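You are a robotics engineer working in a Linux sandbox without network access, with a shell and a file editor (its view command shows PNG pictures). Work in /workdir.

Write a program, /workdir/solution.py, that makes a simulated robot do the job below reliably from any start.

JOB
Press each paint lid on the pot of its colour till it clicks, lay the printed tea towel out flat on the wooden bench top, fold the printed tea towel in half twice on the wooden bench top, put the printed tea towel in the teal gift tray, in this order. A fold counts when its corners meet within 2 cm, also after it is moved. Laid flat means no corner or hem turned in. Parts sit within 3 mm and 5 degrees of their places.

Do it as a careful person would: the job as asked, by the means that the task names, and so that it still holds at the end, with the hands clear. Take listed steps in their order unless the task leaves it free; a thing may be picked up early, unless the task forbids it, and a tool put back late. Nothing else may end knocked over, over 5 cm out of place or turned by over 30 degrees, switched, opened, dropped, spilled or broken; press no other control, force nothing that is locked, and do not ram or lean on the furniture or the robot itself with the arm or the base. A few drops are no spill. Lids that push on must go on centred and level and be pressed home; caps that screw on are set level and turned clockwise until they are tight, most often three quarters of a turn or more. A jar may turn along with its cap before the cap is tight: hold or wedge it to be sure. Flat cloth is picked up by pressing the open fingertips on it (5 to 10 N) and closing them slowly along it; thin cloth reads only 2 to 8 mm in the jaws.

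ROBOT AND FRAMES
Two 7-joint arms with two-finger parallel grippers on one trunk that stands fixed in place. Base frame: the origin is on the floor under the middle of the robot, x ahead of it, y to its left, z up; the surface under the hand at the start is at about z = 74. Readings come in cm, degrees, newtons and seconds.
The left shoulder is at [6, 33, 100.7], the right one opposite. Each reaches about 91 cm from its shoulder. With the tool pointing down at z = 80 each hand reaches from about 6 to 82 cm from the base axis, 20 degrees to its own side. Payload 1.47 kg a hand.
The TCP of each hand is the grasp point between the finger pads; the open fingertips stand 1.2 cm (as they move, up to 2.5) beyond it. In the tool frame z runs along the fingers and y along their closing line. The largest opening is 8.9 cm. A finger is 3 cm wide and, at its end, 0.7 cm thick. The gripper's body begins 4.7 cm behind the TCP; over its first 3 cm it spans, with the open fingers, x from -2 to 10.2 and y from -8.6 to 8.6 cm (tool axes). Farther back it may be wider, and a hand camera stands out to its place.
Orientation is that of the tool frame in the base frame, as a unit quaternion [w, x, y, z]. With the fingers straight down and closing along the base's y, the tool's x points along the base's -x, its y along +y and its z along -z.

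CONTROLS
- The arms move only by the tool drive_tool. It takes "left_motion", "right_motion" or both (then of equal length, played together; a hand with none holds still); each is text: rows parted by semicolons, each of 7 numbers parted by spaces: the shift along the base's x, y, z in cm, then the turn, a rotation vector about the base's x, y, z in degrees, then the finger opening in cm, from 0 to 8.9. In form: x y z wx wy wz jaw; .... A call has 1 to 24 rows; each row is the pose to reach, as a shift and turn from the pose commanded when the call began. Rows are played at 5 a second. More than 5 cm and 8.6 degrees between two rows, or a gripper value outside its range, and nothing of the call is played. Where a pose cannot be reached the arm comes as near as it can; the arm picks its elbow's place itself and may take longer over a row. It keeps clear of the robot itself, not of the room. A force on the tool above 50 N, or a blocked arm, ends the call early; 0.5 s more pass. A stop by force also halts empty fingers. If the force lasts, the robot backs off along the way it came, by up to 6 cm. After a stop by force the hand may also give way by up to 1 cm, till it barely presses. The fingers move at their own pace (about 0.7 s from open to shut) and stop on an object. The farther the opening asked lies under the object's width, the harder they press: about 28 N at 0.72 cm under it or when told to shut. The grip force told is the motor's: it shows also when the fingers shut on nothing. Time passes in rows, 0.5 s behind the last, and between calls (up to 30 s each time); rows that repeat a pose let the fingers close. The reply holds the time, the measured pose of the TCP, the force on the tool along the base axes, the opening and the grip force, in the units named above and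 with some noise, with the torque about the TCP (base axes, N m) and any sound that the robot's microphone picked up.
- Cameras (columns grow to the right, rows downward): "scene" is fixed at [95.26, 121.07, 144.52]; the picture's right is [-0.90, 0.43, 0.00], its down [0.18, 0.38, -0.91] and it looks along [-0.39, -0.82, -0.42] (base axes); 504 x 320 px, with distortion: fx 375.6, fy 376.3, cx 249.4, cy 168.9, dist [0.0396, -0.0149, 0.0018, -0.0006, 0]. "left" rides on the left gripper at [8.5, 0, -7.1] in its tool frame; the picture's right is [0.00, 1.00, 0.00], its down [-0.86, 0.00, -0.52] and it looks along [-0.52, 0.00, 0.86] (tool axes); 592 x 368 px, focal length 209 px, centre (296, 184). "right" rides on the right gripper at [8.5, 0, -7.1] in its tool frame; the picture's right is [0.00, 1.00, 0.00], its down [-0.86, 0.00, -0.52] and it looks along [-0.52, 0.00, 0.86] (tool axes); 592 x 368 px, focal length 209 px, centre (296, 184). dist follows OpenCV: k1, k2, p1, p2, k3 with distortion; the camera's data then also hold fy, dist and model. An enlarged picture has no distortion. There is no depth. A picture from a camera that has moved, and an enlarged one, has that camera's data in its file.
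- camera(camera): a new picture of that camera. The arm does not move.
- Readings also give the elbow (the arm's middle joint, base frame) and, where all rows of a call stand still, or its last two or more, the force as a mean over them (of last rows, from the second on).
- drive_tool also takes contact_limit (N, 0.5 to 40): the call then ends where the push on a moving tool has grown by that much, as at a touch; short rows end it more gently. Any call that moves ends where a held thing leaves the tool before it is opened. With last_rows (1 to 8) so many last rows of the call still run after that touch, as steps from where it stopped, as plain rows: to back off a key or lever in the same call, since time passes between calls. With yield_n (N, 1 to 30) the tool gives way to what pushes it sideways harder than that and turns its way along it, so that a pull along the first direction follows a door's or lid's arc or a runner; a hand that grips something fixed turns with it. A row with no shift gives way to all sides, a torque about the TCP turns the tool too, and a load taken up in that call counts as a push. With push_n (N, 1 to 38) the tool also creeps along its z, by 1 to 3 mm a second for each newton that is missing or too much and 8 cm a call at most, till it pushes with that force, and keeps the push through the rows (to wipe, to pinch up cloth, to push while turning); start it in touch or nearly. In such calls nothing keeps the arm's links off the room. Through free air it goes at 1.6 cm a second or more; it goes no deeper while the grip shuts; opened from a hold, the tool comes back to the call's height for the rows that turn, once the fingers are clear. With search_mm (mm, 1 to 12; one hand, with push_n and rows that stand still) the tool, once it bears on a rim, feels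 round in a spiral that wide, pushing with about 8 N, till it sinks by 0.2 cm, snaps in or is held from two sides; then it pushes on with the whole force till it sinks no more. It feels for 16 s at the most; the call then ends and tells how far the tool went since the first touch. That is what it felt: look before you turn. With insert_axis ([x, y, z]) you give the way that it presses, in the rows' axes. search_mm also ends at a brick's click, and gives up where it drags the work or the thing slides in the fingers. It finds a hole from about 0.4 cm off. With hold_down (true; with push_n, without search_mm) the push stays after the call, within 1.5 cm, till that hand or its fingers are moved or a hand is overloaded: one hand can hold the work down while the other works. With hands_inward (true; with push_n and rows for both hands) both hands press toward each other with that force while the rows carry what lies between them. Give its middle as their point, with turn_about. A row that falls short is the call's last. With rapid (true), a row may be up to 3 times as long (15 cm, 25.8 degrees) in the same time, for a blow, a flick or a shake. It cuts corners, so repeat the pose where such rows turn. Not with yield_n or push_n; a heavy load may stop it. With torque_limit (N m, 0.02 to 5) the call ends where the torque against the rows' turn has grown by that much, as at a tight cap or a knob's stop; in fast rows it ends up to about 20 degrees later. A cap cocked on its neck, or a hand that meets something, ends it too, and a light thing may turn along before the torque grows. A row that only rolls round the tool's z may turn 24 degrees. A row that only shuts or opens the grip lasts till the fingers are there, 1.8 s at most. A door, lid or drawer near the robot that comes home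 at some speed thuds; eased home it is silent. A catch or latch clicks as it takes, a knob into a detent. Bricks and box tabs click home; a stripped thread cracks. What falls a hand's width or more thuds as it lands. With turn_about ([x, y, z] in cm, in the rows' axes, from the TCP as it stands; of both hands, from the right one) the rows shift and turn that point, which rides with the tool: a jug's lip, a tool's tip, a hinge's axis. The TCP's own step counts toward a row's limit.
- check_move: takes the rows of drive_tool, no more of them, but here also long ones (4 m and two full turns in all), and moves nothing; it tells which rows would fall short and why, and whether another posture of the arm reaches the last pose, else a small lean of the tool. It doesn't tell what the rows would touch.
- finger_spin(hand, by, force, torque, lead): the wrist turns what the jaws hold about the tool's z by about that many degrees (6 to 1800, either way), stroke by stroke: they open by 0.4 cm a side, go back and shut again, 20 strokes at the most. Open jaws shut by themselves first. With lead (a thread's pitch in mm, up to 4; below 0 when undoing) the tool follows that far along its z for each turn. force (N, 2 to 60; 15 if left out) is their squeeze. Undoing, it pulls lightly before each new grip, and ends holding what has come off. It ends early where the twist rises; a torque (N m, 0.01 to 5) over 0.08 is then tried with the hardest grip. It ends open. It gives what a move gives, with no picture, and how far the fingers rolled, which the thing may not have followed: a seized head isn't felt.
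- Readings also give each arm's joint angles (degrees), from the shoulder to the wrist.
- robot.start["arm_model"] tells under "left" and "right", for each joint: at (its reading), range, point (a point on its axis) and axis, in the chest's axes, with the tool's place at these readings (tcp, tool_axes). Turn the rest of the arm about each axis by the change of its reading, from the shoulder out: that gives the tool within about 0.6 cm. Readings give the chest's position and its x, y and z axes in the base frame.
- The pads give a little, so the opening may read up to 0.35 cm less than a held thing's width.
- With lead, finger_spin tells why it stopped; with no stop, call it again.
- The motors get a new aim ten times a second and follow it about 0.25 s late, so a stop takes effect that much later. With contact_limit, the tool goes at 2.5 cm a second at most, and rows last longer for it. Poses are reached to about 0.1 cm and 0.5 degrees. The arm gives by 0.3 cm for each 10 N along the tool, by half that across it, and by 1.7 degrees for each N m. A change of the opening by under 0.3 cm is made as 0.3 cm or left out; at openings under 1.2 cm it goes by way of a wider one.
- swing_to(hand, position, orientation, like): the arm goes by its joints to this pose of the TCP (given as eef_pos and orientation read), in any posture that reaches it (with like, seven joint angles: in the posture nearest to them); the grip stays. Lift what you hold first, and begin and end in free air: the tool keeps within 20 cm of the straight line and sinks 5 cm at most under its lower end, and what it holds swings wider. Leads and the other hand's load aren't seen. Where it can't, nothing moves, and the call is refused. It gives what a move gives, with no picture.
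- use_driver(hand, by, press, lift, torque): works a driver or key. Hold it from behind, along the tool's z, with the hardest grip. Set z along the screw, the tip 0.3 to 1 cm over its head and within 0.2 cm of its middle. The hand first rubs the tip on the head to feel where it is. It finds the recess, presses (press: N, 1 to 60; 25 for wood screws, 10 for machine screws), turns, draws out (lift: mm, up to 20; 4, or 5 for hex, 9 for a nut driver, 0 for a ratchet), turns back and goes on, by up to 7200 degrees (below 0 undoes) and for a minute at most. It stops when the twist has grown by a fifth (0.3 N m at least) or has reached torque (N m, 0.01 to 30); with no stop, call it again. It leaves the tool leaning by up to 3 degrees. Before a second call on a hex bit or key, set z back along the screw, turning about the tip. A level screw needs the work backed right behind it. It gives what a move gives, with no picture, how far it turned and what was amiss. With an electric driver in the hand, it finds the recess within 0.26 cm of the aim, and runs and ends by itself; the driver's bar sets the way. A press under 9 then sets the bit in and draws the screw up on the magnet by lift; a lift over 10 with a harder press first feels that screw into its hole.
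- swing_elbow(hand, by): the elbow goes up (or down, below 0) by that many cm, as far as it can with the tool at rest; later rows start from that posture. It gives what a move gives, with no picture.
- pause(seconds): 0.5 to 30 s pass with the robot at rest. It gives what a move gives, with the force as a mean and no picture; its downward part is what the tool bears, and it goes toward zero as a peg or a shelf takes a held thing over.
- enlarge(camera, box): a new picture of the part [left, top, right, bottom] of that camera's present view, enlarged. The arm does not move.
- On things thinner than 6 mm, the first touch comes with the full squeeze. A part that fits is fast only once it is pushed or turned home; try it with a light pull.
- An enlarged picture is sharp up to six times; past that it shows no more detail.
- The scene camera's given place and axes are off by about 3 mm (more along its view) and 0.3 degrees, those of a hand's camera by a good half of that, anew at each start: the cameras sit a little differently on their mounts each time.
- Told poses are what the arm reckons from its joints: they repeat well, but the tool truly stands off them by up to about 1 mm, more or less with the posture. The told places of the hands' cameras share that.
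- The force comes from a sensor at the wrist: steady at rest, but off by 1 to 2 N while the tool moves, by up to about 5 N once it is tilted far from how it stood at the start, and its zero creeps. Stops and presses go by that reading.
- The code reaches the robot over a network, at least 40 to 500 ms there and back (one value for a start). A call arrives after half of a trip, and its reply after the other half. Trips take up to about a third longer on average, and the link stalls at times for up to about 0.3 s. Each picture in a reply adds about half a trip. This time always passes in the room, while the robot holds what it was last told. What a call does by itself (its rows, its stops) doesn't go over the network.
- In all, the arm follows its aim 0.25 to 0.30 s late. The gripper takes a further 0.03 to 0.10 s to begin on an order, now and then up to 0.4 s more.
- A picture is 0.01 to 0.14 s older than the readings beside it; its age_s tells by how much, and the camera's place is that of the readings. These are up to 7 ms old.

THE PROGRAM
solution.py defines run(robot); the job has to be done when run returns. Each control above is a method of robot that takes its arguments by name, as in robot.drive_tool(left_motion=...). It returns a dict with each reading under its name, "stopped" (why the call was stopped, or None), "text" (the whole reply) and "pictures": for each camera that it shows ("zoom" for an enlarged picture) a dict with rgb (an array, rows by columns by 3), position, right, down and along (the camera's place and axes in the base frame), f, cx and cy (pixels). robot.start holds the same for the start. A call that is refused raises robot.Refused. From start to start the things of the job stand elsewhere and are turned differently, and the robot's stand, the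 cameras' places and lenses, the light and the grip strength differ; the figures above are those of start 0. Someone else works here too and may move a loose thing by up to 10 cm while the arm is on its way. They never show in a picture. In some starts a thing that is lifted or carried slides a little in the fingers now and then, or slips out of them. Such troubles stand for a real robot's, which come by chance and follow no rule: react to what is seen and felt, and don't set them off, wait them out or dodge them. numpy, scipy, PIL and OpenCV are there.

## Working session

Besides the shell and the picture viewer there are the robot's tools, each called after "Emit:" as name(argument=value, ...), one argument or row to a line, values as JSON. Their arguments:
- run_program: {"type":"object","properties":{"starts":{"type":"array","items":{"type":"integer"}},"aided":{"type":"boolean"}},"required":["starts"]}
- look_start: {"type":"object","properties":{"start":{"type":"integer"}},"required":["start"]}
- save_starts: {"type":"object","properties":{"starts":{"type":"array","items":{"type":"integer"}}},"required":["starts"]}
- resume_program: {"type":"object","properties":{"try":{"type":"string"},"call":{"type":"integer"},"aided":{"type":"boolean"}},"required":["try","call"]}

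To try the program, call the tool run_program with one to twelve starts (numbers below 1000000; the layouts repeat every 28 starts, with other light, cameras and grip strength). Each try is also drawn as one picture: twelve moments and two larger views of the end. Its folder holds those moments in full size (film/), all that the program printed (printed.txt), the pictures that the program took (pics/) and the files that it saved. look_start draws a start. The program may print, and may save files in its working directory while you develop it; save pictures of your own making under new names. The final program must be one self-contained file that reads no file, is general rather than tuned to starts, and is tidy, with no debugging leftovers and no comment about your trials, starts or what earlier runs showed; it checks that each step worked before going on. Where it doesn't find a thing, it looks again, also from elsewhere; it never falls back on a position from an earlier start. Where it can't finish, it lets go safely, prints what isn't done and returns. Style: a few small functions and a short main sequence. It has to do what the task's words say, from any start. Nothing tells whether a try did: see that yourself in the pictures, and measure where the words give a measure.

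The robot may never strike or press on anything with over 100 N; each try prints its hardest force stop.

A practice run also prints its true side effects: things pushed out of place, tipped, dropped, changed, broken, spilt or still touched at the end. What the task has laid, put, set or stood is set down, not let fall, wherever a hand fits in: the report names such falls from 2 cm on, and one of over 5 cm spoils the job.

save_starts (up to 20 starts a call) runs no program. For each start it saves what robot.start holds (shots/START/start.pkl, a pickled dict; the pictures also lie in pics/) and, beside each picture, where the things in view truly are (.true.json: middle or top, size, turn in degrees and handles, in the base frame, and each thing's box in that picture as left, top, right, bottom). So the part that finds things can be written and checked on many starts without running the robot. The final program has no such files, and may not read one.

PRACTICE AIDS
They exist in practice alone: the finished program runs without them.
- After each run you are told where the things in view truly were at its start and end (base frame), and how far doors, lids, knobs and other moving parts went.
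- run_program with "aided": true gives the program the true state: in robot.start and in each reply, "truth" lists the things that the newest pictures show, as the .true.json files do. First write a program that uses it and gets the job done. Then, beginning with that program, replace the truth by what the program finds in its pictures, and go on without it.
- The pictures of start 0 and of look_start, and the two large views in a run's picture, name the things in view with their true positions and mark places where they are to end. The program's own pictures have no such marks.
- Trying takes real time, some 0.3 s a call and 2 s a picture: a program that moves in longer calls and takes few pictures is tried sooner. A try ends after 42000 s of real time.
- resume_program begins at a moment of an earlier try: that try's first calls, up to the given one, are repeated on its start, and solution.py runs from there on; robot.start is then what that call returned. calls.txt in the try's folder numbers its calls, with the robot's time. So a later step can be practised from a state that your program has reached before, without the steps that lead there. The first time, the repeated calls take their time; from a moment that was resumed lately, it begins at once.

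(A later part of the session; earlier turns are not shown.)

```bash
cd /workdir; sed -n 285,350p src/cloth.py; cat src/clothsee.py; cat src/devcloth.py src/dev.py src/e9.py
```

```text
        drop_end(bot, "right")
        scene = bench.overview()
    raise Setback("no two opposite corners found")


def lay_diagonal(bot, bench, span):
    """Laid down by its diagonal the towel shows its other corners. The right hand lets go."""
    near = vec(max(bench.edge + 6, 29), bench.lane + 20 - span / 2)
    carry(bot, abreast(near + (20, 0), 39, span, CROSSWISE), abreast(near + (36, 0), 37, span, CROSSWISE))
    carry(bot, *(abreast(near + (x, 0), z, span, CROSSWISE) for x, z in ((20, 20), (6, 7), (0, 4.5))), step=4)
    bot.play({"right": [[0, 0, rise, 0, 0, 0, 3.5] for rise in (0, 3, 7)]})


def find_ear(bot, bench):
    """The corner next to the one in the left hand, if it lies open."""
    hold = bot.pose("left")[:2]
    carry(bot, over("right", hold + (24, -19), 24, 90), jaw=OPEN)
    scene = bench.see("right", hold + (28, -12), 22)
    points = scene.points()
    ear = points[np.argmax(points @ toward(25) - 3 * (norm(points - hold) - SHORT).clip(0))]
    short = unit(hold - ear)
    log("EARS", ear, norm(hold - ear), [(np.round(c.xy, 1).tolist(), round(c.flaw, 2), round(heading(c.short) - heading(short))) for c in scene.corners(1)], DIST(bot.pose("left")), DIST(vec(*ear, TOP)))
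    seen = [c for c in scene.corners() if norm(c.xy - ear) < 6 and c.short @ short > 0.6]
    if norm(ear - hold) > 23 - 2 * bool(seen):
        return seen[0] if seen else Corner(ear, -right_of(short), short, 1)


def take_ear(bot, bench, span):
    """The right hand changes from the diagonal to the short edge."""
    for again in (False, True):
        if again:
            take_anywhere(bot, bench, bench.see("right"), "right", bot.pose("left")[:2])
        lay_diagonal(bot, bench, max(apart(bot), span - 3) if again else span)
        for depth in BITES:
            ear = find_ear(bot, bench)
            if not ear:
                break
            if take_corner(bot, bench, "right", ear, depth, 160):
                return
    raise Setback("the fingers did not get the corner")


def pull_taut(bot, bench, yaws, limit):
    """Returns the span at which the held edge is taut, and how it twists the left hand."""
    middle, span = vec(bench.edge + 14, bench.lane + 2), np.clip(apart(bot), 23, 26)
    carry(bot, abreast(middle, 27, span, yaws))
    slack, twist = bot.force("left")[1], bot.state["left_ft_torque"][2]
    while span < limit and slack - bot.force("left")[1] < 4:
        span += 2.5 if span < 27 else 1.2
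        carry(bot, abreast(middle, 27, span, yaws))
    log("NOTE U%.1f/%.1f/%.2f" % (span, slack - bot.force("left")[1], bot.state["left_ft_torque"][2] - twist))
    return min(span, limit, SHORT - 2 * INSET), bot.state["left_ft_torque"][2] - twist


class Hold:
    """The way both hands hold an edge of the towel, and where they have to be for any other place of it."""

    def __init__(self, edge, ends, deeper=0.0):
        self.edge, self.ends, self.deeper = edge, ends, deeper
        self.length = norm(ends[0] - ends[1])
        self.bites = self.bites_for(ends.mean(0), way_of(ends), edge.side)
        self.opening = max(toward(grip.skew) @ (grip.depth, grip.inset) for grip in edge[-2:]) + deeper + GAP

    def bites_for(self, middle, across, side):
        """Side is 1 or -1 for an edge that lies facing to the right or left of its way, and 0 for one that the towel hangs from."""
        bites, turn = {}, nearest_turn(heading(across), self.edge.way) - 90


LONG, SHORT = 48.0, 35.0
STARS = np.array([(2.67 + 10.67 * i, 3.5 + 7 * j) for i in range(2) for j in range(2)])
HEARTS = np.array([(8, 7), (8, 14), (18.67, 7)])
TRAY_SIZE, TRAY_HEIGHT = vec(22.5, 30), 3.5
BENCH_AREA = (10, -70), (105, 75)
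Corner = collections.namedtuple("Corner", "xy long short flaw")


def largest(mask, weight=None):
    """The connected part of the mask that holds the most weight."""
    parts, count = ndi.label(mask)
    totals = ndi.sum(mask if weight is None else weight, parts, range(1, count + 1))
    return parts == 1 + np.argmax(totals) if count and max(totals) > 0 else mask & False


def flooded(rgb, inside, outside):
    """The inside, grown up to the sharpest edges that part it from the outside."""
    return cv2.watershed(np.uint8(rgb), np.int32(np.where(inside, 2, outside))) == 2


def shades(rgb):
    return np.moveaxis(np.log(cv2.GaussianBlur(np.float32(rgb), (0, 0), 0.8) + 5), -1, 0)


def wood_colour(pic):
    """Warmth (red over blue) and blue of the bench top, which is the warmest large thing in the picture."""
    r, g, b = shades(pic["rgb"])
    brown = (r > 4.3) & (abs(r - b - 0.35) < 0.3) & (abs(r - g - 0.63 * (r - b)) < 0.05)
    if not brown.any():
        raise Setback("the bench is not to be seen")
    wood = brown & (r - b > np.percentile((r - b)[brown], 80) - 0.12)
    return np.median((r - b)[wood]), np.median(b[wood])


class Scene(Plan):
    """Wood, tray and towel as one picture shows them on the level z; plain is the weight of cloth that shows no print."""

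    def __init__(self, pic, z=TOP, area=BENCH_AREA, cell=0.2, plain=0.0):
        super().__init__(pic, z, *area, cell)
        r, g, b = shades(self.rgb)
        warmth, blue = wood_colour(pic)
        self.clear = self.seen & (np.maximum(r, b) > 4.3)
        self.wood = self.clear & (r - b > warmth - 0.15) & (r - g < 0.45)
        self.teal = self.seen & (g - r > 0.35) & (b - g < 0.3)
        stars = self.clear & (b - g > 0.2) & (b - r > 0.3) & (g - r < 1.3 * (b - g))
        hearts = self.clear & (r - g > 0.4) & (r - g > 2.8 * (g - b))
        blue = np.median(b[self.wood]) if self.wood.mean() > 0.1 else blue
        paleness = np.where(self.clear & (r - b < warmth - 0.1) & (g - r < 0.2), (warmth - r + b).clip(max=0.4) + b - blue, 0)
        pale, marks = paleness > (0.58 if plain else 0.8), stars | hearts
        sure = ndi.binary_closing(pale | marks, iterations=2)
        cloth = ndi.binary_opening(sure | flooded(self.rgb, sure, paleness < 0.25) & (paleness > 0.45), iterations=2)
        self.printed = pale & ndi.maximum_filter(marks, int(5 / cell))
        self.cloth = ndi.binary_fill_holes(largest(cloth, self.printed + plain * pale))
        self.stars, self.hearts = self.middles(self.clear & (b - g > 0.12) & (b - r > 0.18)), self.middles(hearts)

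    def middles(self, marks):
        _, _, stats, middles = cv2.connectedComponentsWithStats(np.uint8(marks & self.cloth))
        return self.low + self.cell * middles[1:, ::-1][stats[1:, -1] * self.cell ** 2 > 1.3]

    def area(self):
        return self.cloth.sum() * self.cell ** 2

    def points(self):
        if self.area() < 4:
            raise Setback("the towel is not to be seen")
        return self.xy[self.cloth]

    def farthest(self, direction):
        return self.points()[np.argmax(self.points() @ direction)]

    def axis(self, near):
        """The way of the outline's sides that is nearest to this one."""
        return toward(nearest_turn(cv2.minAreaRect(np.float32(self.points()))[2], heading(near), 90))

    def at(self, mask, xy):
        return ndi.map_coordinates(mask, ((np.atleast_2d(xy) - self.low) / self.cell).T, order=0)

    def cover(self, xy, radius):
        return (self.cloth | self.printed)[norm(self.xy - xy) < radius].mean()

    def corner(self, u, v, near=None):
        """The corner of the outline between the sides that face u and v."""
        points = self.points()
        points = points[norm(points - (self.farthest(u + v) if near is None else near)) < 3.5]
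        return u * np.percentile(points @ u, 98) + v * np.percentile(points @ v, 98)

    def ends(self, across, side=-1):
        """The left and right end of the side that runs this way and faces to its left (-1) or right (1)."""
        return np.array([self.corner(side * right_of(across), SIDE[h] * across) for h in HANDS])

    def frames(self):
        """For each star, taken as a corner star, the corner that the print implies and the ways of its long and short edge."""
        for star, heart, turn in itertools.product(self.stars, self.hearts, (1, -1)):
            if 5.2 < norm(heart - star) < 7.4:
                angle = heading(heart - star) - turn * heading(HEARTS[0] - STARS[0])
                axes = np.array([toward(angle), toward(angle + 90 * turn)])
                pairs = [(due, min(seen - star, key=lambda mark: norm(mark - due)))
                         for marks, seen in ((STARS[1:], self.stars), (HEARTS, self.hearts)) for due in (marks - STARS[0]) @ axes]
                angle += np.mean([nearest_turn(heading(mark) - heading(due), 0) for due, mark in pairs if norm(mark - due) < 1.7])
                axes = np.array([toward(angle), toward(angle + 90 * turn)])
                yield star - STARS[0] @ axes, axes

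    def flaw(self, xy, axes):
        """How much the outline differs from a square corner here; the tip weighs most."""
        spots = np.mgrid[-3:5:0.25, -3:5:0.25].reshape(2, -1).T
        depth, places = spots.min(1), xy + spots @ axes
        wrong = np.where(depth > 0, ~self.at(self.cloth, places), self.at(self.cloth | ~self.seen, places))
        return np.sum(wrong * (abs(depth) > 0.6) / (1 + norm(spots) / 2)) / 16

    def corners(self, limit=0.25):
        """The towel's own corners that lie open on the bench."""
        found = []
        for c in sorted((Corner(xy, *axes, self.flaw(xy, axes)) for xy, axes in self.frames()), key=lambda c: c.flaw):
            if c.flaw < limit and all(norm(c.xy - f.xy) > 6 for f in found):
                found.append(c._replace(xy=self.corner(-c.long, -c.short, c.xy)))
        return found

    def tips(self):
        """The four ends of the outline's diagonals, in order round it."""
        return np.array([self.farthest(toward(heading(self.axis((1, 0))) + a)) for a in (45, 135, 225, 315)])

    def lies_flat(self):
        """Whether the whole print shows, with full sides and a margin beyond each corner star."""
        if len(self.stars) < 25 or self.area() < LONG * SHORT:
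            return False
        sides = list(zip(self.tips(), np.roll(self.tips(), -1, 0), (LONG, SHORT, LONG, SHORT)))
        gaps = ndi.distance_transform_edt(~self.cloth) * self.cell
        return all(norm(a - b) > full - 2 and self.at(gaps, np.linspace(a, b)).max() < 1.6 and norm(self.stars - a).min() > 2.8 for a, b, full in sides)


V = {"beyond1": (-0.7, 1.0), "beyond2": 0.3, "along2": 1.2, "aside1": 0.3, "sweep": 4, "inch": 10, "low1": 0.8}


def TW():
    t = TRUTH.get("printed tea towel", {})
    if "own_corners" not in t:
        return ""
    c = np.array(t["own_corners"])
    return "TW " + " ".join("(%.1f %.1f %.1f)" % (p[0], p[1], p[2] - 74) for p in c) + " xy %.1f xyz %.1f open %s top %.1f" % (
        norm((c[:, None] - c)[..., :2]).max(), norm(c[:, None] - c).max(), t.get("lies_open"), t["top_z"] - 74)


def DIST(p):
    return norm(np.array(TRUTH.get("printed tea towel", {}).get("own_corners", [[0, 0, 0]])) - p[:3]).round(1)


def zoom(bot, hands, tag):
    for h in hands:
        bot.look(h, (166, 130, 426, 292))
    log("Z_" + tag, *[bot.width(h) for h in hands])


def GOOD_ENOUGH(turn):
    return turn >= 3 and TRUTH.get("printed tea towel", {}).get("lies_open", 0) >= 0.93


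def LATE(bot):
    if _time.time() - getattr(bot.robot, "t0", 1e18) > CAP[0] - 900:
        raise TimeoutError("late")


def GROSS():
    c = np.array(TRUTH.get("printed tea towel", {}).get("own_corners", np.zeros((4, 3))))[:, :2]
    c = c[np.argsort(-c[:, 1])]
    if max(norm(c[0] - c[1]), norm(c[2] - c[3])) > 3.5:
        raise Setback("gross fold 1")


def GROSS2():
    c = np.array(TRUTH.get("printed tea towel", {}).get("own_corners", np.zeros((4, 3))))[:, :2]
    if norm(c[:, None] - c).max() > 4.5:
        raise Setback("gross fold 2")


import os as _os, time as _time, json as _json, traceback as _tb
try:
    START = int(_os.getcwd().split("start")[-1].split("_")[0])
except ValueError:
    START = -1
TRUTH = {}
CAP = [3400]


def log(*a):
    a = [np.round(x, 2).tolist() if isinstance(x, (np.ndarray, float, np.floating)) else x for x in a]
    if START < 0:
        print(*a)
        return
    with open("log.txt", "a") as f:
        print(*a, file=f)


class Spy:
    """Logs every call."""
    def __init__(self, robot):
        self._r = robot
        self.start = robot.start
        self.n = 0
        self.k = 0
        self.t0 = _time.time()
        TRUTH.update({t["name"]: t for t in robot.start.get("truth", [])})
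        self.Refused = robot.Refused

    def __getattr__(self, name):
        f = getattr(self._r, name)

        def call(**kw):
            if _time.time() - self.t0 > CAP[0]:
                raise TimeoutError("cap")
            try:
                rep = f(**kw)
            except Exception as e:
                log("EXC", name, kw, repr(e))
                raise
            self.n += 1
            TRUTH.update({t["name"]: t for t in rep.get("truth", [])})
            head = "#%d [%.0f]" % (self.n, _time.time() - self.t0)
            if name in ("camera", "enlarge"):
                tw = {t["name"]: t for t in rep.get("truth", [])}.get("printed tea towel", {})
                log(head, "PIC", self.k, *kw.values(), tw.get("own_corners", ""), tw.get("lies_open", ""), tw.get("top_z", ""))
                if "truth" in rep:
                    _json.dump(rep["truth"], open("truth%03d.json" % self.k, "w"))
                self.k += 1
            elif "time_s" in rep:
                b = Bot.__new__(Bot); b.state = rep
                hs = [h for h in HANDS if h + "_motion" in kw or kw.get("hand") == h]
                known = ("eef_pos", "orientation", "wrist_force", "ft_torque", "width", "finger_force", "joint angles", "elbow", "mean force", "joints allow")
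                extra = [l for l in rep["text"].split("\n") if not l.startswith(("chest", "time_s", "stopped")) and not any(k in l.split(":")[0] for k in known)]
                log(head, "t=%.1f" % rep["time_s"], "" if name == "drive_tool" else name,
                    *["%s n=%d %s F%s w%.2f j7=%d |" % (h[0], kw.get(h + "_motion", "").count(";") + 1, np.round(b.pose(h), 2).tolist(), b.force(h).tolist(), b.width(h), rep[h + "_joint angles"][6]) for h in hs],
                    {k: v for k, v in kw.items() if "motion" not in k} or "", (rep["stopped"] or "")[:160], extra or "")
            return rep
        return call

STARTS = [533, 536, 539, 545, 552, 556, 557, 559, 561, 564, 567, 573]

def main(robot):
    bot = Bot(Spy(robot))
    k = STARTS.index(START) if START in STARTS else 0
    bench = Bench(bot)
    log("BENCH", bench.edge, bench.lane, TRUTH["wooden bench top"]["top"][0] - 40)
    for attempt in range(5):
        a, b, c = (k + attempt) % 2, (k // 2 + attempt) % 2, (k // 4 + k // 2 + k) % 2
        V.update(release1=UNROLL, release2=(LET_FALL, UNROLL)[b], double=DOUBLE_EDGE._replace(left=Grip(270, (1.9, 4.5)[a], 3.2)),
                 spine=Edge(0, -1, 4, Grip(270, 3.0, (2.8, 3.4)[c]), Grip(270, 3.0, (2.8, 3.4)[c])))
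        log("CHECK attempt", attempt, ("i1.9", "i4.5")[a], "LU"[b], ("s2.8", "s3.4")[c])
        try:
            pack_towel(bot, bench)
        except Setback as trouble:
            log("SETBACK", trouble, [f.name for f in _tb.extract_tb(trouble.__traceback__)][2:])
            let_go(bot, bench)


def run(robot):
    try:
        main(robot)
    except Exception:
        log(_tb.format_exc())
```

```bash
cd /workdir; cat src/base.py src/geom.py; cat tools/mk.sh
```

```text
import collections
import contextlib
import itertools

import cv2
import numpy as np
from scipy import ndimage as ndi
from scipy.spatial.transform import Rotation as Rot

HANDS = ("left", "right")
OTHER = {"left": "right", "right": "left"}
SIDE = {"left": 1.0, "right": -1.0}
SHOULDER = {"left": np.array([6.0, 33.0, 100.7]), "right": np.array([6.0, -33.0, 100.7])}
OPEN = 8.9
TOP = 74.0
TIP = 2.45
STRAIGHT = 23.0
DOWN = Rot.from_matrix(np.diag([-1.0, 1.0, -1.0]))


def vec(*a):
    return np.array(a, float)


def norm(v):
    return np.linalg.norm(v, axis=-1)


def unit(v):
    return v / max(norm(v), 1e-9)


def heading(v):
    return np.degrees(np.arctan2(v[1], v[0]))


def toward(angle):
    return vec(np.cos(np.radians(angle)), np.sin(np.radians(angle)))


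def right_of(v):
    return vec(v[1], -v[0])


def nearest_turn(angle, near, period=360):
    return near + (angle - near + period / 2) % period - period / 2


def tip_length(jaw):
    """How far the fingertips stand beyond the TCP at this opening."""
    return np.sqrt(5.5 ** 2 - (jaw / 2 - 0.9) ** 2) - 3.0


def pose(xy, z, yaw=180.0, lean=(0.0, 0.0)):
    """Fingertip place, turn about the tool and the lean of the fingers (degrees toward base x and y)."""
    return vec(xy[0], xy[1], z, yaw, lean[0], lean[1])


def rotation(p):
    return Rot.from_rotvec([p[5], -p[4], 0], degrees=True) * Rot.from_euler("z", p[3], degrees=True) * DOWN


def pointing(p):
    tilt = np.radians(norm(p[4:]))
    return vec(*(unit(p[4:]) * np.sin(tilt)), -np.cos(tilt))


def advance(p, distance):
    return p + vec(*(distance * pointing(p)), 0, 0, 0)


def tcp(p):
    return advance(p, -TIP)[:3]


def stretch(hand, p):
    """Distance from shoulder to wrist; the straight arm spans 64.9 cm."""
    z = pointing(p)
    v = p[:3] - (24.7 + TIP) * z - SHOULDER[hand]
    return np.hypot(v @ z, norm(v - (v @ z) * z) - 7.6)


def reachable(hand, p, limit=62.5):
    """The pose, leaning toward or away from the shoulder as far as it takes to reach it."""
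    p = p.copy()
    out = p[:2] - SHOULDER[hand][:2]
    p[4:] -= unit(out) * max(0, 19 - norm(out) - 0.5 * (p[2] - TOP)) / 0.3
    for _ in range(40):
        if stretch(hand, p) > limit:
            p[4:] += 2 * unit(out)
    return p


def motion(a, b):
    """Shift of the TCP and rotation vector that lead from one pose to another."""
    return vec(*(tcp(b) - tcp(a)), *(rotation(b) * rotation(a).inv()).as_rotvec(degrees=True))


def subdivided(paths, step, turn):
    """The hands' paths in equally many short steps."""
    dense = {h: path[:1] for h, path in paths.items()}
    for legs in zip(*(zip(path, path[1:]) for path in paths.values())):
        n = int(max(max(norm(b[:3] - a[:3]) / step, norm(tcp(b) - tcp(a)) / 4.7, norm(b[3:] - a[3:]) / turn) for a, b in legs)) + 1
        while max(norm(motion(p, p + (b - a) / n)[3:]) for a, b in legs for p in (a, b - (b - a) / n)) > turn + 0.4:
            n += 1
        for h, (a, b) in zip(paths, legs):
            dense[h] += list(np.linspace(a, b, n + 1)[1:])
    return dense


class Setback(Exception):
    """A step did not work; the scene has to be looked at again."""


class Bot:
    def __init__(self, robot):
        self.robot = robot
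        self.state = robot.start
        self.gains = {h: white_balance(robot.start["pictures"][h]) for h in HANDS}
        self.jaw = {h: min(OPEN, robot.start[h + "_width"]) if robot.start[h + "_finger_force"] < 3 else 0.0 for h in HANDS}

    def pose(self, h):
        w, x, y, z = self.state[h + "_orientation"]
        turn = Rot.from_quat([x, y, z, w])
        z = turn.apply([0, 0, 1])
        lean = unit(z[:2]) * np.degrees(np.arccos(np.clip(-z[2], -1, 1)))
        ahead = (Rot.from_rotvec([lean[1], -lean[0], 0], degrees=True).inv() * turn).apply([-1, 0, 0])
        tip = vec(*self.state[h + "_eef_pos"]) + TIP * z
        wound = 180 + SIDE[h] * self.state[h + "_joint angles"][6] + heading(tip - SHOULDER[h])
        return pose(tip, tip[2], nearest_turn(heading(ahead), wound), lean)

    def force(self, h):
        return vec(*self.state[h + "_wrist_force"])

    def wrench(self, h):
        return vec(*self.force(h), *self.state[h + "_ft_torque"])

    def width(self, h):
        return self.state[h + "_width"]

    def heard(self, *sounds):
        return any(s in line for line in self.state["text"].splitlines() if line.startswith("heard") for s in sounds)

    def play(self, rows, **options):
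        text = {h + "_motion": "; ".join(" ".join("%.3f" % v for v in r) for r in rs) for h, rs in rows.items()}
        self.state = self.robot.drive_tool(**text, **options)
        self.jaw.update({h: rs[-1][6] for h, rs in rows.items()})
        return self.state

    def follow(self, paths, jaw=None, step=4.5, turn=8.0, **options):
        """Moves the hands together through their lists of poses, and goes on where an elbow was only late in making way."""
        ahead = subdivided({h: [self.pose(h), *path] for h, path in paths.items()}, step, turn)
        jaws = self.jaw | (jaw if isinstance(jaw, dict) else {} if jaw is None else dict.fromkeys(paths, jaw))
        delays = 0
        while len(next(iter(ahead.values()))) > 1:
            if self.play({h: [[*motion(ps[0], p), jaws[h]] for p in ps[1:25]] for h, ps in ahead.items()}, **options)["stopped"]:
                break
            if not self.misses({h: ps[:25][-1] for h, ps in ahead.items()}):
                ahead = {h: ps[24:] for h, ps in ahead.items()}
            elif "would meet" in self.state["text"] and delays < 3:
                for h in ahead if "robot's body" in self.state["text"] else ():
                    self.lift_elbow(h)
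                done = np.argmin(sum(norm(np.array(ps[:-1][:24])[:, :3] - self.pose(h)[:3]) for h, ps in ahead.items()))
                ahead = subdivided({h: [self.pose(h), *ps[done + 1:]] for h, ps in ahead.items()}, step, turn)
                delays += 1
            else:
                break
        return self.state

    def misses(self, poses):
        return any(norm(self.pose(h)[:3] - p[:3]) > 2.5 for h, p in poses.items())

    def go(self, h, *poses, **kw):
        return self.follow({h: poses}, **kw)

    def settle(self, h, goal):
        for _ in range(4):
            if norm(self.pose(h)[:2] - goal[:2]) > 0.04:
                self.go(h, goal)

    def shift(self, h, by, **kw):
        return self.go(h, self.pose(h) + vec(*by, 0, 0, 0), **kw)

    def fingers(self, hands, *jaws, **options):
        return self.play({h: [[0, 0, 0, 0, 0, 0, j] for j in jaws] for h in hands}, **options)

    def relax(self, h):
        """Brings the elbow up; in free air also back, if it has bent through the straight posture or wound round the shoulder."""
        joints = vec(*self.state[h + "_joint angles"])
        like = joints + max(0, STRAIGHT - joints[3]) * vec(0, -1.1, 0, 2, 0, -0.9, 0)
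        turn = heading(self.pose(h)[:2] - SHOULDER[h][:2])
        wrist = SIDE[h] * (self.pose(h)[3] - 180 - turn)
        if abs(joints[2]) > 100 or abs(wrist - joints[6]) > 30:
            like[[0, 1, 2, 4, 6]] = -SIDE[h] * turn, like[1] * np.cos(np.radians(joints[2])), 0, 0, wrist
        with contextlib.suppress(self.robot.Refused):
            if any(like != joints) and self.pose(h)[2] > TOP + 7:
                log("RELAX", h, joints)
                self.state = self.robot.swing_to(hand=h, position=self.state[h + "_eef_pos"], orientation=self.state[h + "_orientation"], like=like.tolist())
        self.lift_elbow(h)

    def lift_elbow(self, h):
        with contextlib.suppress(self.robot.Refused):
            self.state = self.robot.swing_elbow(hand=h, by=15)

    def look(self, cam, box=None):
        if box is None:
            pic = self.robot.camera(camera=cam)["pictures"][cam]
        else:
            pic = self.robot.enlarge(camera=cam, box=list(box))["pictures"]["zoom"]
        return pic | {"rgb": np.uint8(np.minimum(pic["rgb"] * self.gains.get(cam, 1.0), 255))}


def project(pic, points):
    d = np.asarray(points, float) - pic["position"]
    depth = np.maximum(d @ pic["along"], 1e-3)
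    return np.stack([pic["cx"] + pic["f"] * (d @ pic["right"]) / depth,
                     pic["cy"] + pic["f"] * (d @ pic["down"]) / depth], -1) - 0.5


def locate(pic, pixels, z):
    """Where the rays of these pixels meet the level plane at height z."""
    px = np.asarray(pixels, float) + 0.5
    ray = (pic["along"] + (px[..., :1] - pic["cx"]) / pic["f"] * pic["right"]
           + (px[..., 1:] - pic["cy"]) / pic["f"] * pic["down"])
    return pic["position"] + ray * (z - pic["position"][2]) / np.minimum(ray[..., 2:], -1e-3)


def sample(image, pixels):
    px = np.float32(pixels)
    return cv2.remap(image, px[..., 0], px[..., 1], cv2.INTER_LINEAR)


def lab(rgb):
    return cv2.cvtColor(np.float32(rgb) / 255, cv2.COLOR_RGB2Lab)


class Plan:
    """A picture redrawn as seen from above on the level z; rows run along x, columns along y."""

    def __init__(self, pic, z, low, high, cell):
        self.low, self.cell = np.asarray(low, float), cell
        x, y = np.meshgrid(*(np.arange(a, b, cell) for a, b in zip(low, high)), indexing="ij")
        self.xy = np.dstack([x, y])
        px = project(pic, np.dstack([x, y, np.full(x.shape, z)]))
        self.rgb = sample(np.float32(pic["rgb"]), px)
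        self.seen = sample(np.ones(pic["rgb"].shape[:2], np.float32), px) > 0.99

    def around(self, image, radius):
        """The image's values at this distance from each cell, in 16 directions."""
        shifts = [toward(a) * radius / self.cell for a in np.arange(16) * 22.5]
        return np.array([cv2.warpAffine(image, np.float32([[1, 0, -v], [0, 1, -u]]), image.shape[1::-1]) for u, v in shifts])

    def peaks(self, score, least, apart):
        """Cells where the score peaks, the best one last."""
        top = (score == ndi.maximum_filter(score, int(2 * apart / self.cell))) & (score > least)
        return sorted(zip(*np.nonzero(top)), key=lambda i: score[i])


def white_balance(pic):
    """Gains that give the bench top, which fills most of the picture, its usual colour."""
    plan = Plan(pic, TOP, (35, -50), (85, 25), 0.5)
    wood = plan.rgb[plan.seen & (plan.rgb[..., 0] > np.maximum(plan.rgb[..., 1], 70))] + 5
    gains = vec(1.26, 1, 0.84) / np.median(wood / wood[:, 1:2], 0) if len(wood) else np.ones(3)
    return gains / gains.min()


def maximise(score, guess, spread, rounds=12, count=300):
    """Cross-entropy search; score rates a whole array of candidates at once."""
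    random = np.random.default_rng(0)
    best, cover = np.asarray(guess, float), np.diag(np.square(spread, dtype=float))
    for _ in range(rounds):
        tries = np.vstack([best, random.multivariate_normal(best, cover, count)])
        elite = tries[np.argsort(-score(tries))[:count // 8]]
        cover = 0.3 * cover + 0.7 * np.cov(elite.T)
        best = elite[0]
    return best
#!/bin/sh
cd /workdir/src && cat base.py geom.py dev.py lidsee.py lids.py clothsee.py devcloth.py cloth.py $1.py > ../solution.py
```

```bash
cd /workdir; cat src/lidsee.py src/lids.py
```

```text
LID_RADIUS, LID_HEIGHT = 1.97, 1.2
RIM_INNER, RIM_OUTER, POT_TOP = 1.45, 1.71, TOP + 4.2
HUES = {"red": -1, "orange": 22, "yellow": 45, "green": 130, "blue": 224}
COLOURS = (*HUES, "black")
PAINT_AREA = (15, -100), (90, 15)


def hue_and_saturation(rgb):
    hsv = cv2.cvtColor(np.float32(rgb).reshape(-1, 1, 3) / 255, cv2.COLOR_RGB2HSV).reshape(np.shape(rgb))
    return hsv[..., 0], hsv[..., 1]


def colour_at(plan, i):
    """Names a round patch by its least glaring part."""
    rgb = plan.rgb[norm(plan.xy - plan.xy[i]) < 1.1]
    hue, saturation = hue_and_saturation(rgb[rgb.min(1) <= np.percentile(rgb.min(1), 35)].mean(0))
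    name = min(HUES, key=lambda n: abs(nearest_turn(hue - HUES[n], 0)))
    return name if saturation > (0.16 if name == "green" else 0.27) else "black"


def spot_pots(pic):
    """Open pots by colour: white rings, darker inside and outside."""
    plan = Plan(pic, POT_TOP, *PAINT_AREA, 0.15)
    white = np.log(cv2.GaussianBlur(plan.rgb.min(2), (0, 0), 0.7) + 20)
    inside, rim, outside = (plan.around(white, r) for r in (1.1, 1.6, 2.3))
    score = np.sort(np.sqrt(np.clip(rim - inside, 0, 0.5) * np.clip(rim - outside, 0, 0.5)), 0)[:10].mean(0)
    return {colour_at(plan, i): plan.xy[i] for i in plan.peaks(score, 0.23, 2)}


def spot_lids(pic):
    """Lids by colour: plain discs that stand out from wood."""
    plan = Plan(pic, TOP + LID_HEIGHT, *PAINT_AREA, 0.25)
    rgb = cv2.GaussianBlur(plan.rgb, (0, 0), 0.8)
    colour = lab(rgb) * np.float32([0.6, 1, 1])
    inside = plan.around(colour, 1.45)
    contrast = np.sort(norm(inside - plan.around(colour, 3.0)), 0)[1:5].mean(0)
    hue, saturation = hue_and_saturation(rgb)
    on_wood = plan.around(np.float32((hue < 50) & (saturation > 0.15)), 3.5).mean(0) > 0.35
    score = contrast / (norm(inside - colour).mean(0) + 4) * on_wood * ndi.binary_erosion(plan.seen, iterations=8)
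    return {colour_at(plan, i): vec(*plan.xy[i], TOP + LID_HEIGHT) for i in plan.peaks(score, 1.8, 2)}


def round_edge(pic, image, discs, radius, near, far, step):
    """Outward steps of the image along each disc's outline, which lies at height near on the camera's side and far on the other.

    A disc is x, y, z and the lean of its axis as in a pose."""
    axes = Rot.from_rotvec(np.c_[discs[:, 4], -discs[:, 3], 0 * discs[:, 3]], degrees=True).as_matrix()
    out = np.einsum("nij,jk->nki", axes[..., :2], toward(np.arange(0, 360, 7.5)))
    facing = np.einsum("nki,ni->nk", out, pic["position"] - discs[:, :3]) > radius
    middle = discs[:, None, :3] + np.where(facing, near, far)[..., None] * axes[:, None, :, 2]
    px = project(pic, middle + radius * out)
    way = px - project(pic, middle)
    way *= step / norm(way)[..., None]
    return sample(image, px + way) - sample(image, px - way)


def fit_disc(pic, image, rate, guess, spread):
    """Coarse to fine, from several tilts; returns the disc and how well its outline shows."""
    spread, scale = vec(*spread), pic["f"] / norm(guess[:3] - pic["position"])
    pitch = vec(0, 0, 0, *unit(pic["along"][:2])) * spread
    fits = []
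    for disc in np.unique([guess - 1.5 * pitch, guess, guess + 1.5 * pitch], axis=0):
        for blur, shift, lean in ((0.2, 1, 0.2), (0.07, 0.35, 0.6), (0.035, 0.15, 0.3)):
            soft, step = cv2.GaussianBlur(image, (0, 0), blur * scale), 1.2 * blur * scale
            disc = maximise(lambda d: rate(soft, d, step) - 0.002 * norm((d - guess) / (spread + 1e-6)) ** 2, disc, spread * [shift, shift, shift, lean, lean], 9, 160)
        fits.append((disc, rate(soft, disc[None], step)[0]))
    return max(fits, key=lambda fit: fit[1])


def fit_lid(pic, colour, guess, spread):
    def rate(image, discs, step):
        outline, face = (round_edge(pic, image, discs, LID_RADIUS, near, 0.56, step) for near in (-0.6, 0.56))
        return (np.arcsinh(-outline[..., 0] / 0.08) + 0.1 * np.arcsinh(abs(face[..., 1]) / 0.03)).mean(1) / 3
    image = np.dstack([tint(pic["rgb"], colour), np.log(np.float32(pic["rgb"]).mean(2) + 10)])
    return fit_disc(pic, image, rate, guess, spread)


def tint(rgb, colour):
    """How strongly each pixel shows this colour, whatever the shading."""
    rgb = np.float32(rgb) + 10
    if colour == "black":
        return -0.7 * np.log(rgb[..., 0]) - abs(rgb[..., 0] - rgb[..., 2]) / 150
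    return rgb @ np.float32(np.cos(np.radians(HUES[colour] - vec(0, 120, 240)))) / rgb.mean(-1)


def fit_rim(pic, xy):
    def rate(image, discs, step):
        inner, outer = (np.tanh(round_edge(pic, image, discs, r, 0, 0, step) / 50).mean(1) for r in (RIM_INNER, RIM_OUTER))
        return 0.25 * inner - 0.75 * outer
    return fit_disc(pic, np.float32(pic["rgb"].min(2)), rate, vec(*xy, POT_TOP, 0, 0), (0.6, 0.6, 0.2, 0, 0))


LID_HAND = "right"
PAINT_VIEWS = [pose((38, -46), 114, 340), pose((60, -46), 110, 180), pose((45, -68), 108, 250), pose((45, -25), 108, 250), pose((50, -55), 100, 100)]
CLOSE_UP = (176, 115, 416, 264)


class PaintSet:
    """Where the pots and the loose lids were last seen."""

    def __init__(self, bot):
        self.bot, self.pots, self.lids, self.shut = bot, {}, {}, set()
        self.views = itertools.cycle(PAINT_VIEWS)

    def survey(self, colours):
        for view in itertools.islice(self.views, len(PAINT_VIEWS)):
            self.bot.shift(LID_HAND, (0, 0, max(0, 88 - self.bot.pose(LID_HAND)[2])))
            self.bot.go(LID_HAND, reachable(LID_HAND, view))
            pic = self.bot.look(LID_HAND)
            open_pots = spot_pots(pic)
            self.pots.update(open_pots)
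            for colour, lid in spot_lids(pic).items():
                raised = locate(pic, project(pic, lid), POT_TOP)
                if all(norm(raised[:2] - pot) > 2.5 for pot in self.pots.values()):
                    self.lids[colour] = lid
                elif colour not in open_pots:
                    self.lids.setdefault(colour, raised)
            if all(c in self.pots and c in self.lids for c in colours):
                return True
        return False

    def yaw(self):
        """The hand's turn that closes the fingers along the rows of pots."""
        xy = np.array(list(self.pots.values()))
        gaps = [heading(a - b) for a, b in itertools.combinations(xy, 2) if norm(a - b) < 6.3]
        return np.median([nearest_turn(g, 180, 90) for g in gaps or [0]])


def upright(xy, z, yaw):
    return reachable(LID_HAND, pose(xy, z, yaw), 64.7)


def holds_lid(bot):
    return 3.7 < bot.width(LID_HAND) < 4.35


def finger_room(pic, lid):
    """The turn at which the fingers come down on the plainest ground."""
    plan = Plan(pic, lid[2] - LID_HEIGHT / 2, lid[:2] - 5, lid[:2] + 5, 0.2)
    offset, colour = plan.xy - lid[:2], lab(plan.rgb)
    ground = np.median(colour[abs(norm(offset) - 3.3) < 0.4], 0)

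    def clutter(yaw):
        under = (abs(offset @ toward(yaw)) < 1.8) & (abs(abs(offset @ toward(yaw + 90)) - 3.5) < 0.65)
        return max(np.percentile(norm(colour[under] - ground), 95), 9) + abs(yaw - 180) / 30
    return min(range(90, 271, 10), key=clutter)


def fetch_lid(bot, colour, near, yaw):
    bot.go(LID_HAND, upright(near, near[2] + 7.5, yaw), jaw=5.4)
    pic = bot.look(LID_HAND, CLOSE_UP)
    lid, quality = fit_lid(pic, colour, vec(*near, 0, 0), (0.7, 0.7, 0.5, 13, 13))
    log("LIDFIT", colour, lid, quality, TRUTH.get(colour + " paint lid"))
    if quality < 0.42:
        raise Setback("the lid is not where it was")
    yaw = finger_room(pic, lid) if norm(lid[3:]) < 9 else nearest_turn(heading(lid[3:]), 180, 180)
    bot.go(LID_HAND, upright(lid, lid[2] + 5, yaw))
    bot.go(LID_HAND, upright(lid, lid[2] - 0.9, yaw), step=0.45, contact_limit=3.5)
    depth = lid[2] - bot.pose(LID_HAND)[2]
    if depth > -0.1:
        bot.shift(LID_HAND, (0, 0, np.clip(depth - 0.35, 0.05, 0.5)))
        bot.fingers([LID_HAND], 0)
    if not holds_lid(bot):
        bot.fingers([LID_HAND], 5.4)
        raise Setback("the fingers did not get the lid")
    bot.go(LID_HAND, upright(lid, max(POT_TOP, lid[2]) + 2.5, yaw), step=3)


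def seating_pose(bot, colour, paints):
    """Sees lid and pot in one picture; returns the pose that has the lid on the pot's neck."""
    for last in (False, True):
        bot.go(LID_HAND, upright(paints.pots[colour], POT_TOP + 7, paints.yaw()))
        if not holds_lid(bot):
            raise Setback("the lid slipped out")
        pic, hand = bot.look(LID_HAND, CLOSE_UP), bot.pose(LID_HAND)
        rim, quality = fit_rim(pic, paints.pots[colour])
        paint = colour_at(Plan(pic, rim[2], rim[:2] - 1.2, rim[:2] + 1.2, 0.1), (12, 12))
        log("RIMFIT", colour, rim, quality, paint)
        if quality > 0.45 and paint in (colour, "black"):
            break
        if last or not paints.survey([colour]):
            raise Setback("the pot is not to be seen")
    paints.pots[colour] = rim[:2]
    lid, quality = fit_lid(pic, colour, vec(*advance(hand, -0.3)[:3], 0, 0), (0.3, 0.3, 0.3, 10, 10))
    log("INHAND", colour, lid - hand[[0, 1, 2, 4, 5]], quality, TRUTH.get(colour + " paint lid"))
    if quality < 0.35 or norm(lid[3:]) > 9:
        raise Setback("the lid sits askew in the fingers")
    goal = hand[:3] + rim[:3] - lid[:3]
    return upright(goal, goal[2] - 0.1, hand[3])


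def set_lid(bot, goal):
    above = goal + vec(0, 0, 1.0, 0, 0, 0)
    bot.go(LID_HAND, goal + vec(0, 0, 2.5, 0, 0, 0), goal + vec(0, 0, 1.3, 0, 0, 0), above, step=2.5)
    bot.settle(LID_HAND, above)
    bot.go(LID_HAND, goal, step=0.1, contact_limit=3)
    log("SET", bot.pose(LID_HAND) - goal)
    if bot.pose(LID_HAND)[2] > goal[2] + 0.35:
        bot.fingers([LID_HAND], 0, 0, push_n=6, search_mm=2.5)
    bot.fingers([LID_HAND], 4.7)
    bot.shift(LID_HAND, (0, 0, 2.5), step=1.3)


def press_lid(bot):
    """Presses with the shut fingertips, harder step by step and without side force, till the lid clicks."""
    bot.fingers([LID_HAND], 0)
    bot.go(LID_HAND, upright(bot.pose(LID_HAND), POT_TOP + 2.2, bot.pose(LID_HAND)[3]))
    zero = bot.force(LID_HAND)
    bot.shift(LID_HAND, (0, 0, -2), step=0.25, contact_limit=4)
    clicked = bot.heard("snap", "click")
    while not clicked and bot.force(LID_HAND)[2] < 40 and bot.pose(LID_HAND)[2] > POT_TOP:
        bot.shift(LID_HAND, (*(bot.force(LID_HAND) - zero)[:2] / 40, -0.3))
        clicked = bot.heard("snap", "click")
    bot.shift(LID_HAND, (0, 0, 4), step=2)
    return clicked


def lay_aside(bot, paints):
    """Sets the held lid down on bare bench, where it lies level."""
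    spot = np.mean(list(paints.pots.values()), 0) + (-3, 17)
    while any(norm(spot - lid[:2]) < 8 for lid in paints.lids.values()):
        spot[1] += 2
    bot.go(LID_HAND, upright(spot, POT_TOP + 5, 180))
    bot.go(LID_HAND, upright(spot, TOP, 180), step=0.45, contact_limit=5)
    bot.fingers([LID_HAND], 4.5, 5.4)


def shut_pot(bot, paints, colour, yaw):
    if not (colour in paints.pots and colour in paints.lids or paints.survey([colour])):
        raise Setback("lid or pot not found")
    fetch_lid(bot, colour, paints.lids[colour], yaw)
    set_lid(bot, seating_pose(bot, colour, paints))
    paints.lids[colour] = vec(*paints.pots[colour], POT_TOP)
    if press_lid(bot):
        paints.shut.add(colour)


def shut_pots(bot):
    """Returns the colours whose pots are still open."""
    paints = PaintSet(bot)
    paints.survey(COLOURS)
    for colour in sorted(COLOURS, key=lambda c: paints.pots.get(c, [99])[0]):
        for yaw in (180, 180, 260, 100, 220, 140):
            try:
                shut_pot(bot, paints, colour, yaw)
            except Setback as trouble:
                log("SETBACK", colour, trouble)
                paints.lids.pop(colour, None)
                if holds_lid(bot):
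                    lay_aside(bot, paints)
            if colour in paints.shut:
                break
    return set(COLOURS) - paints.shut
```

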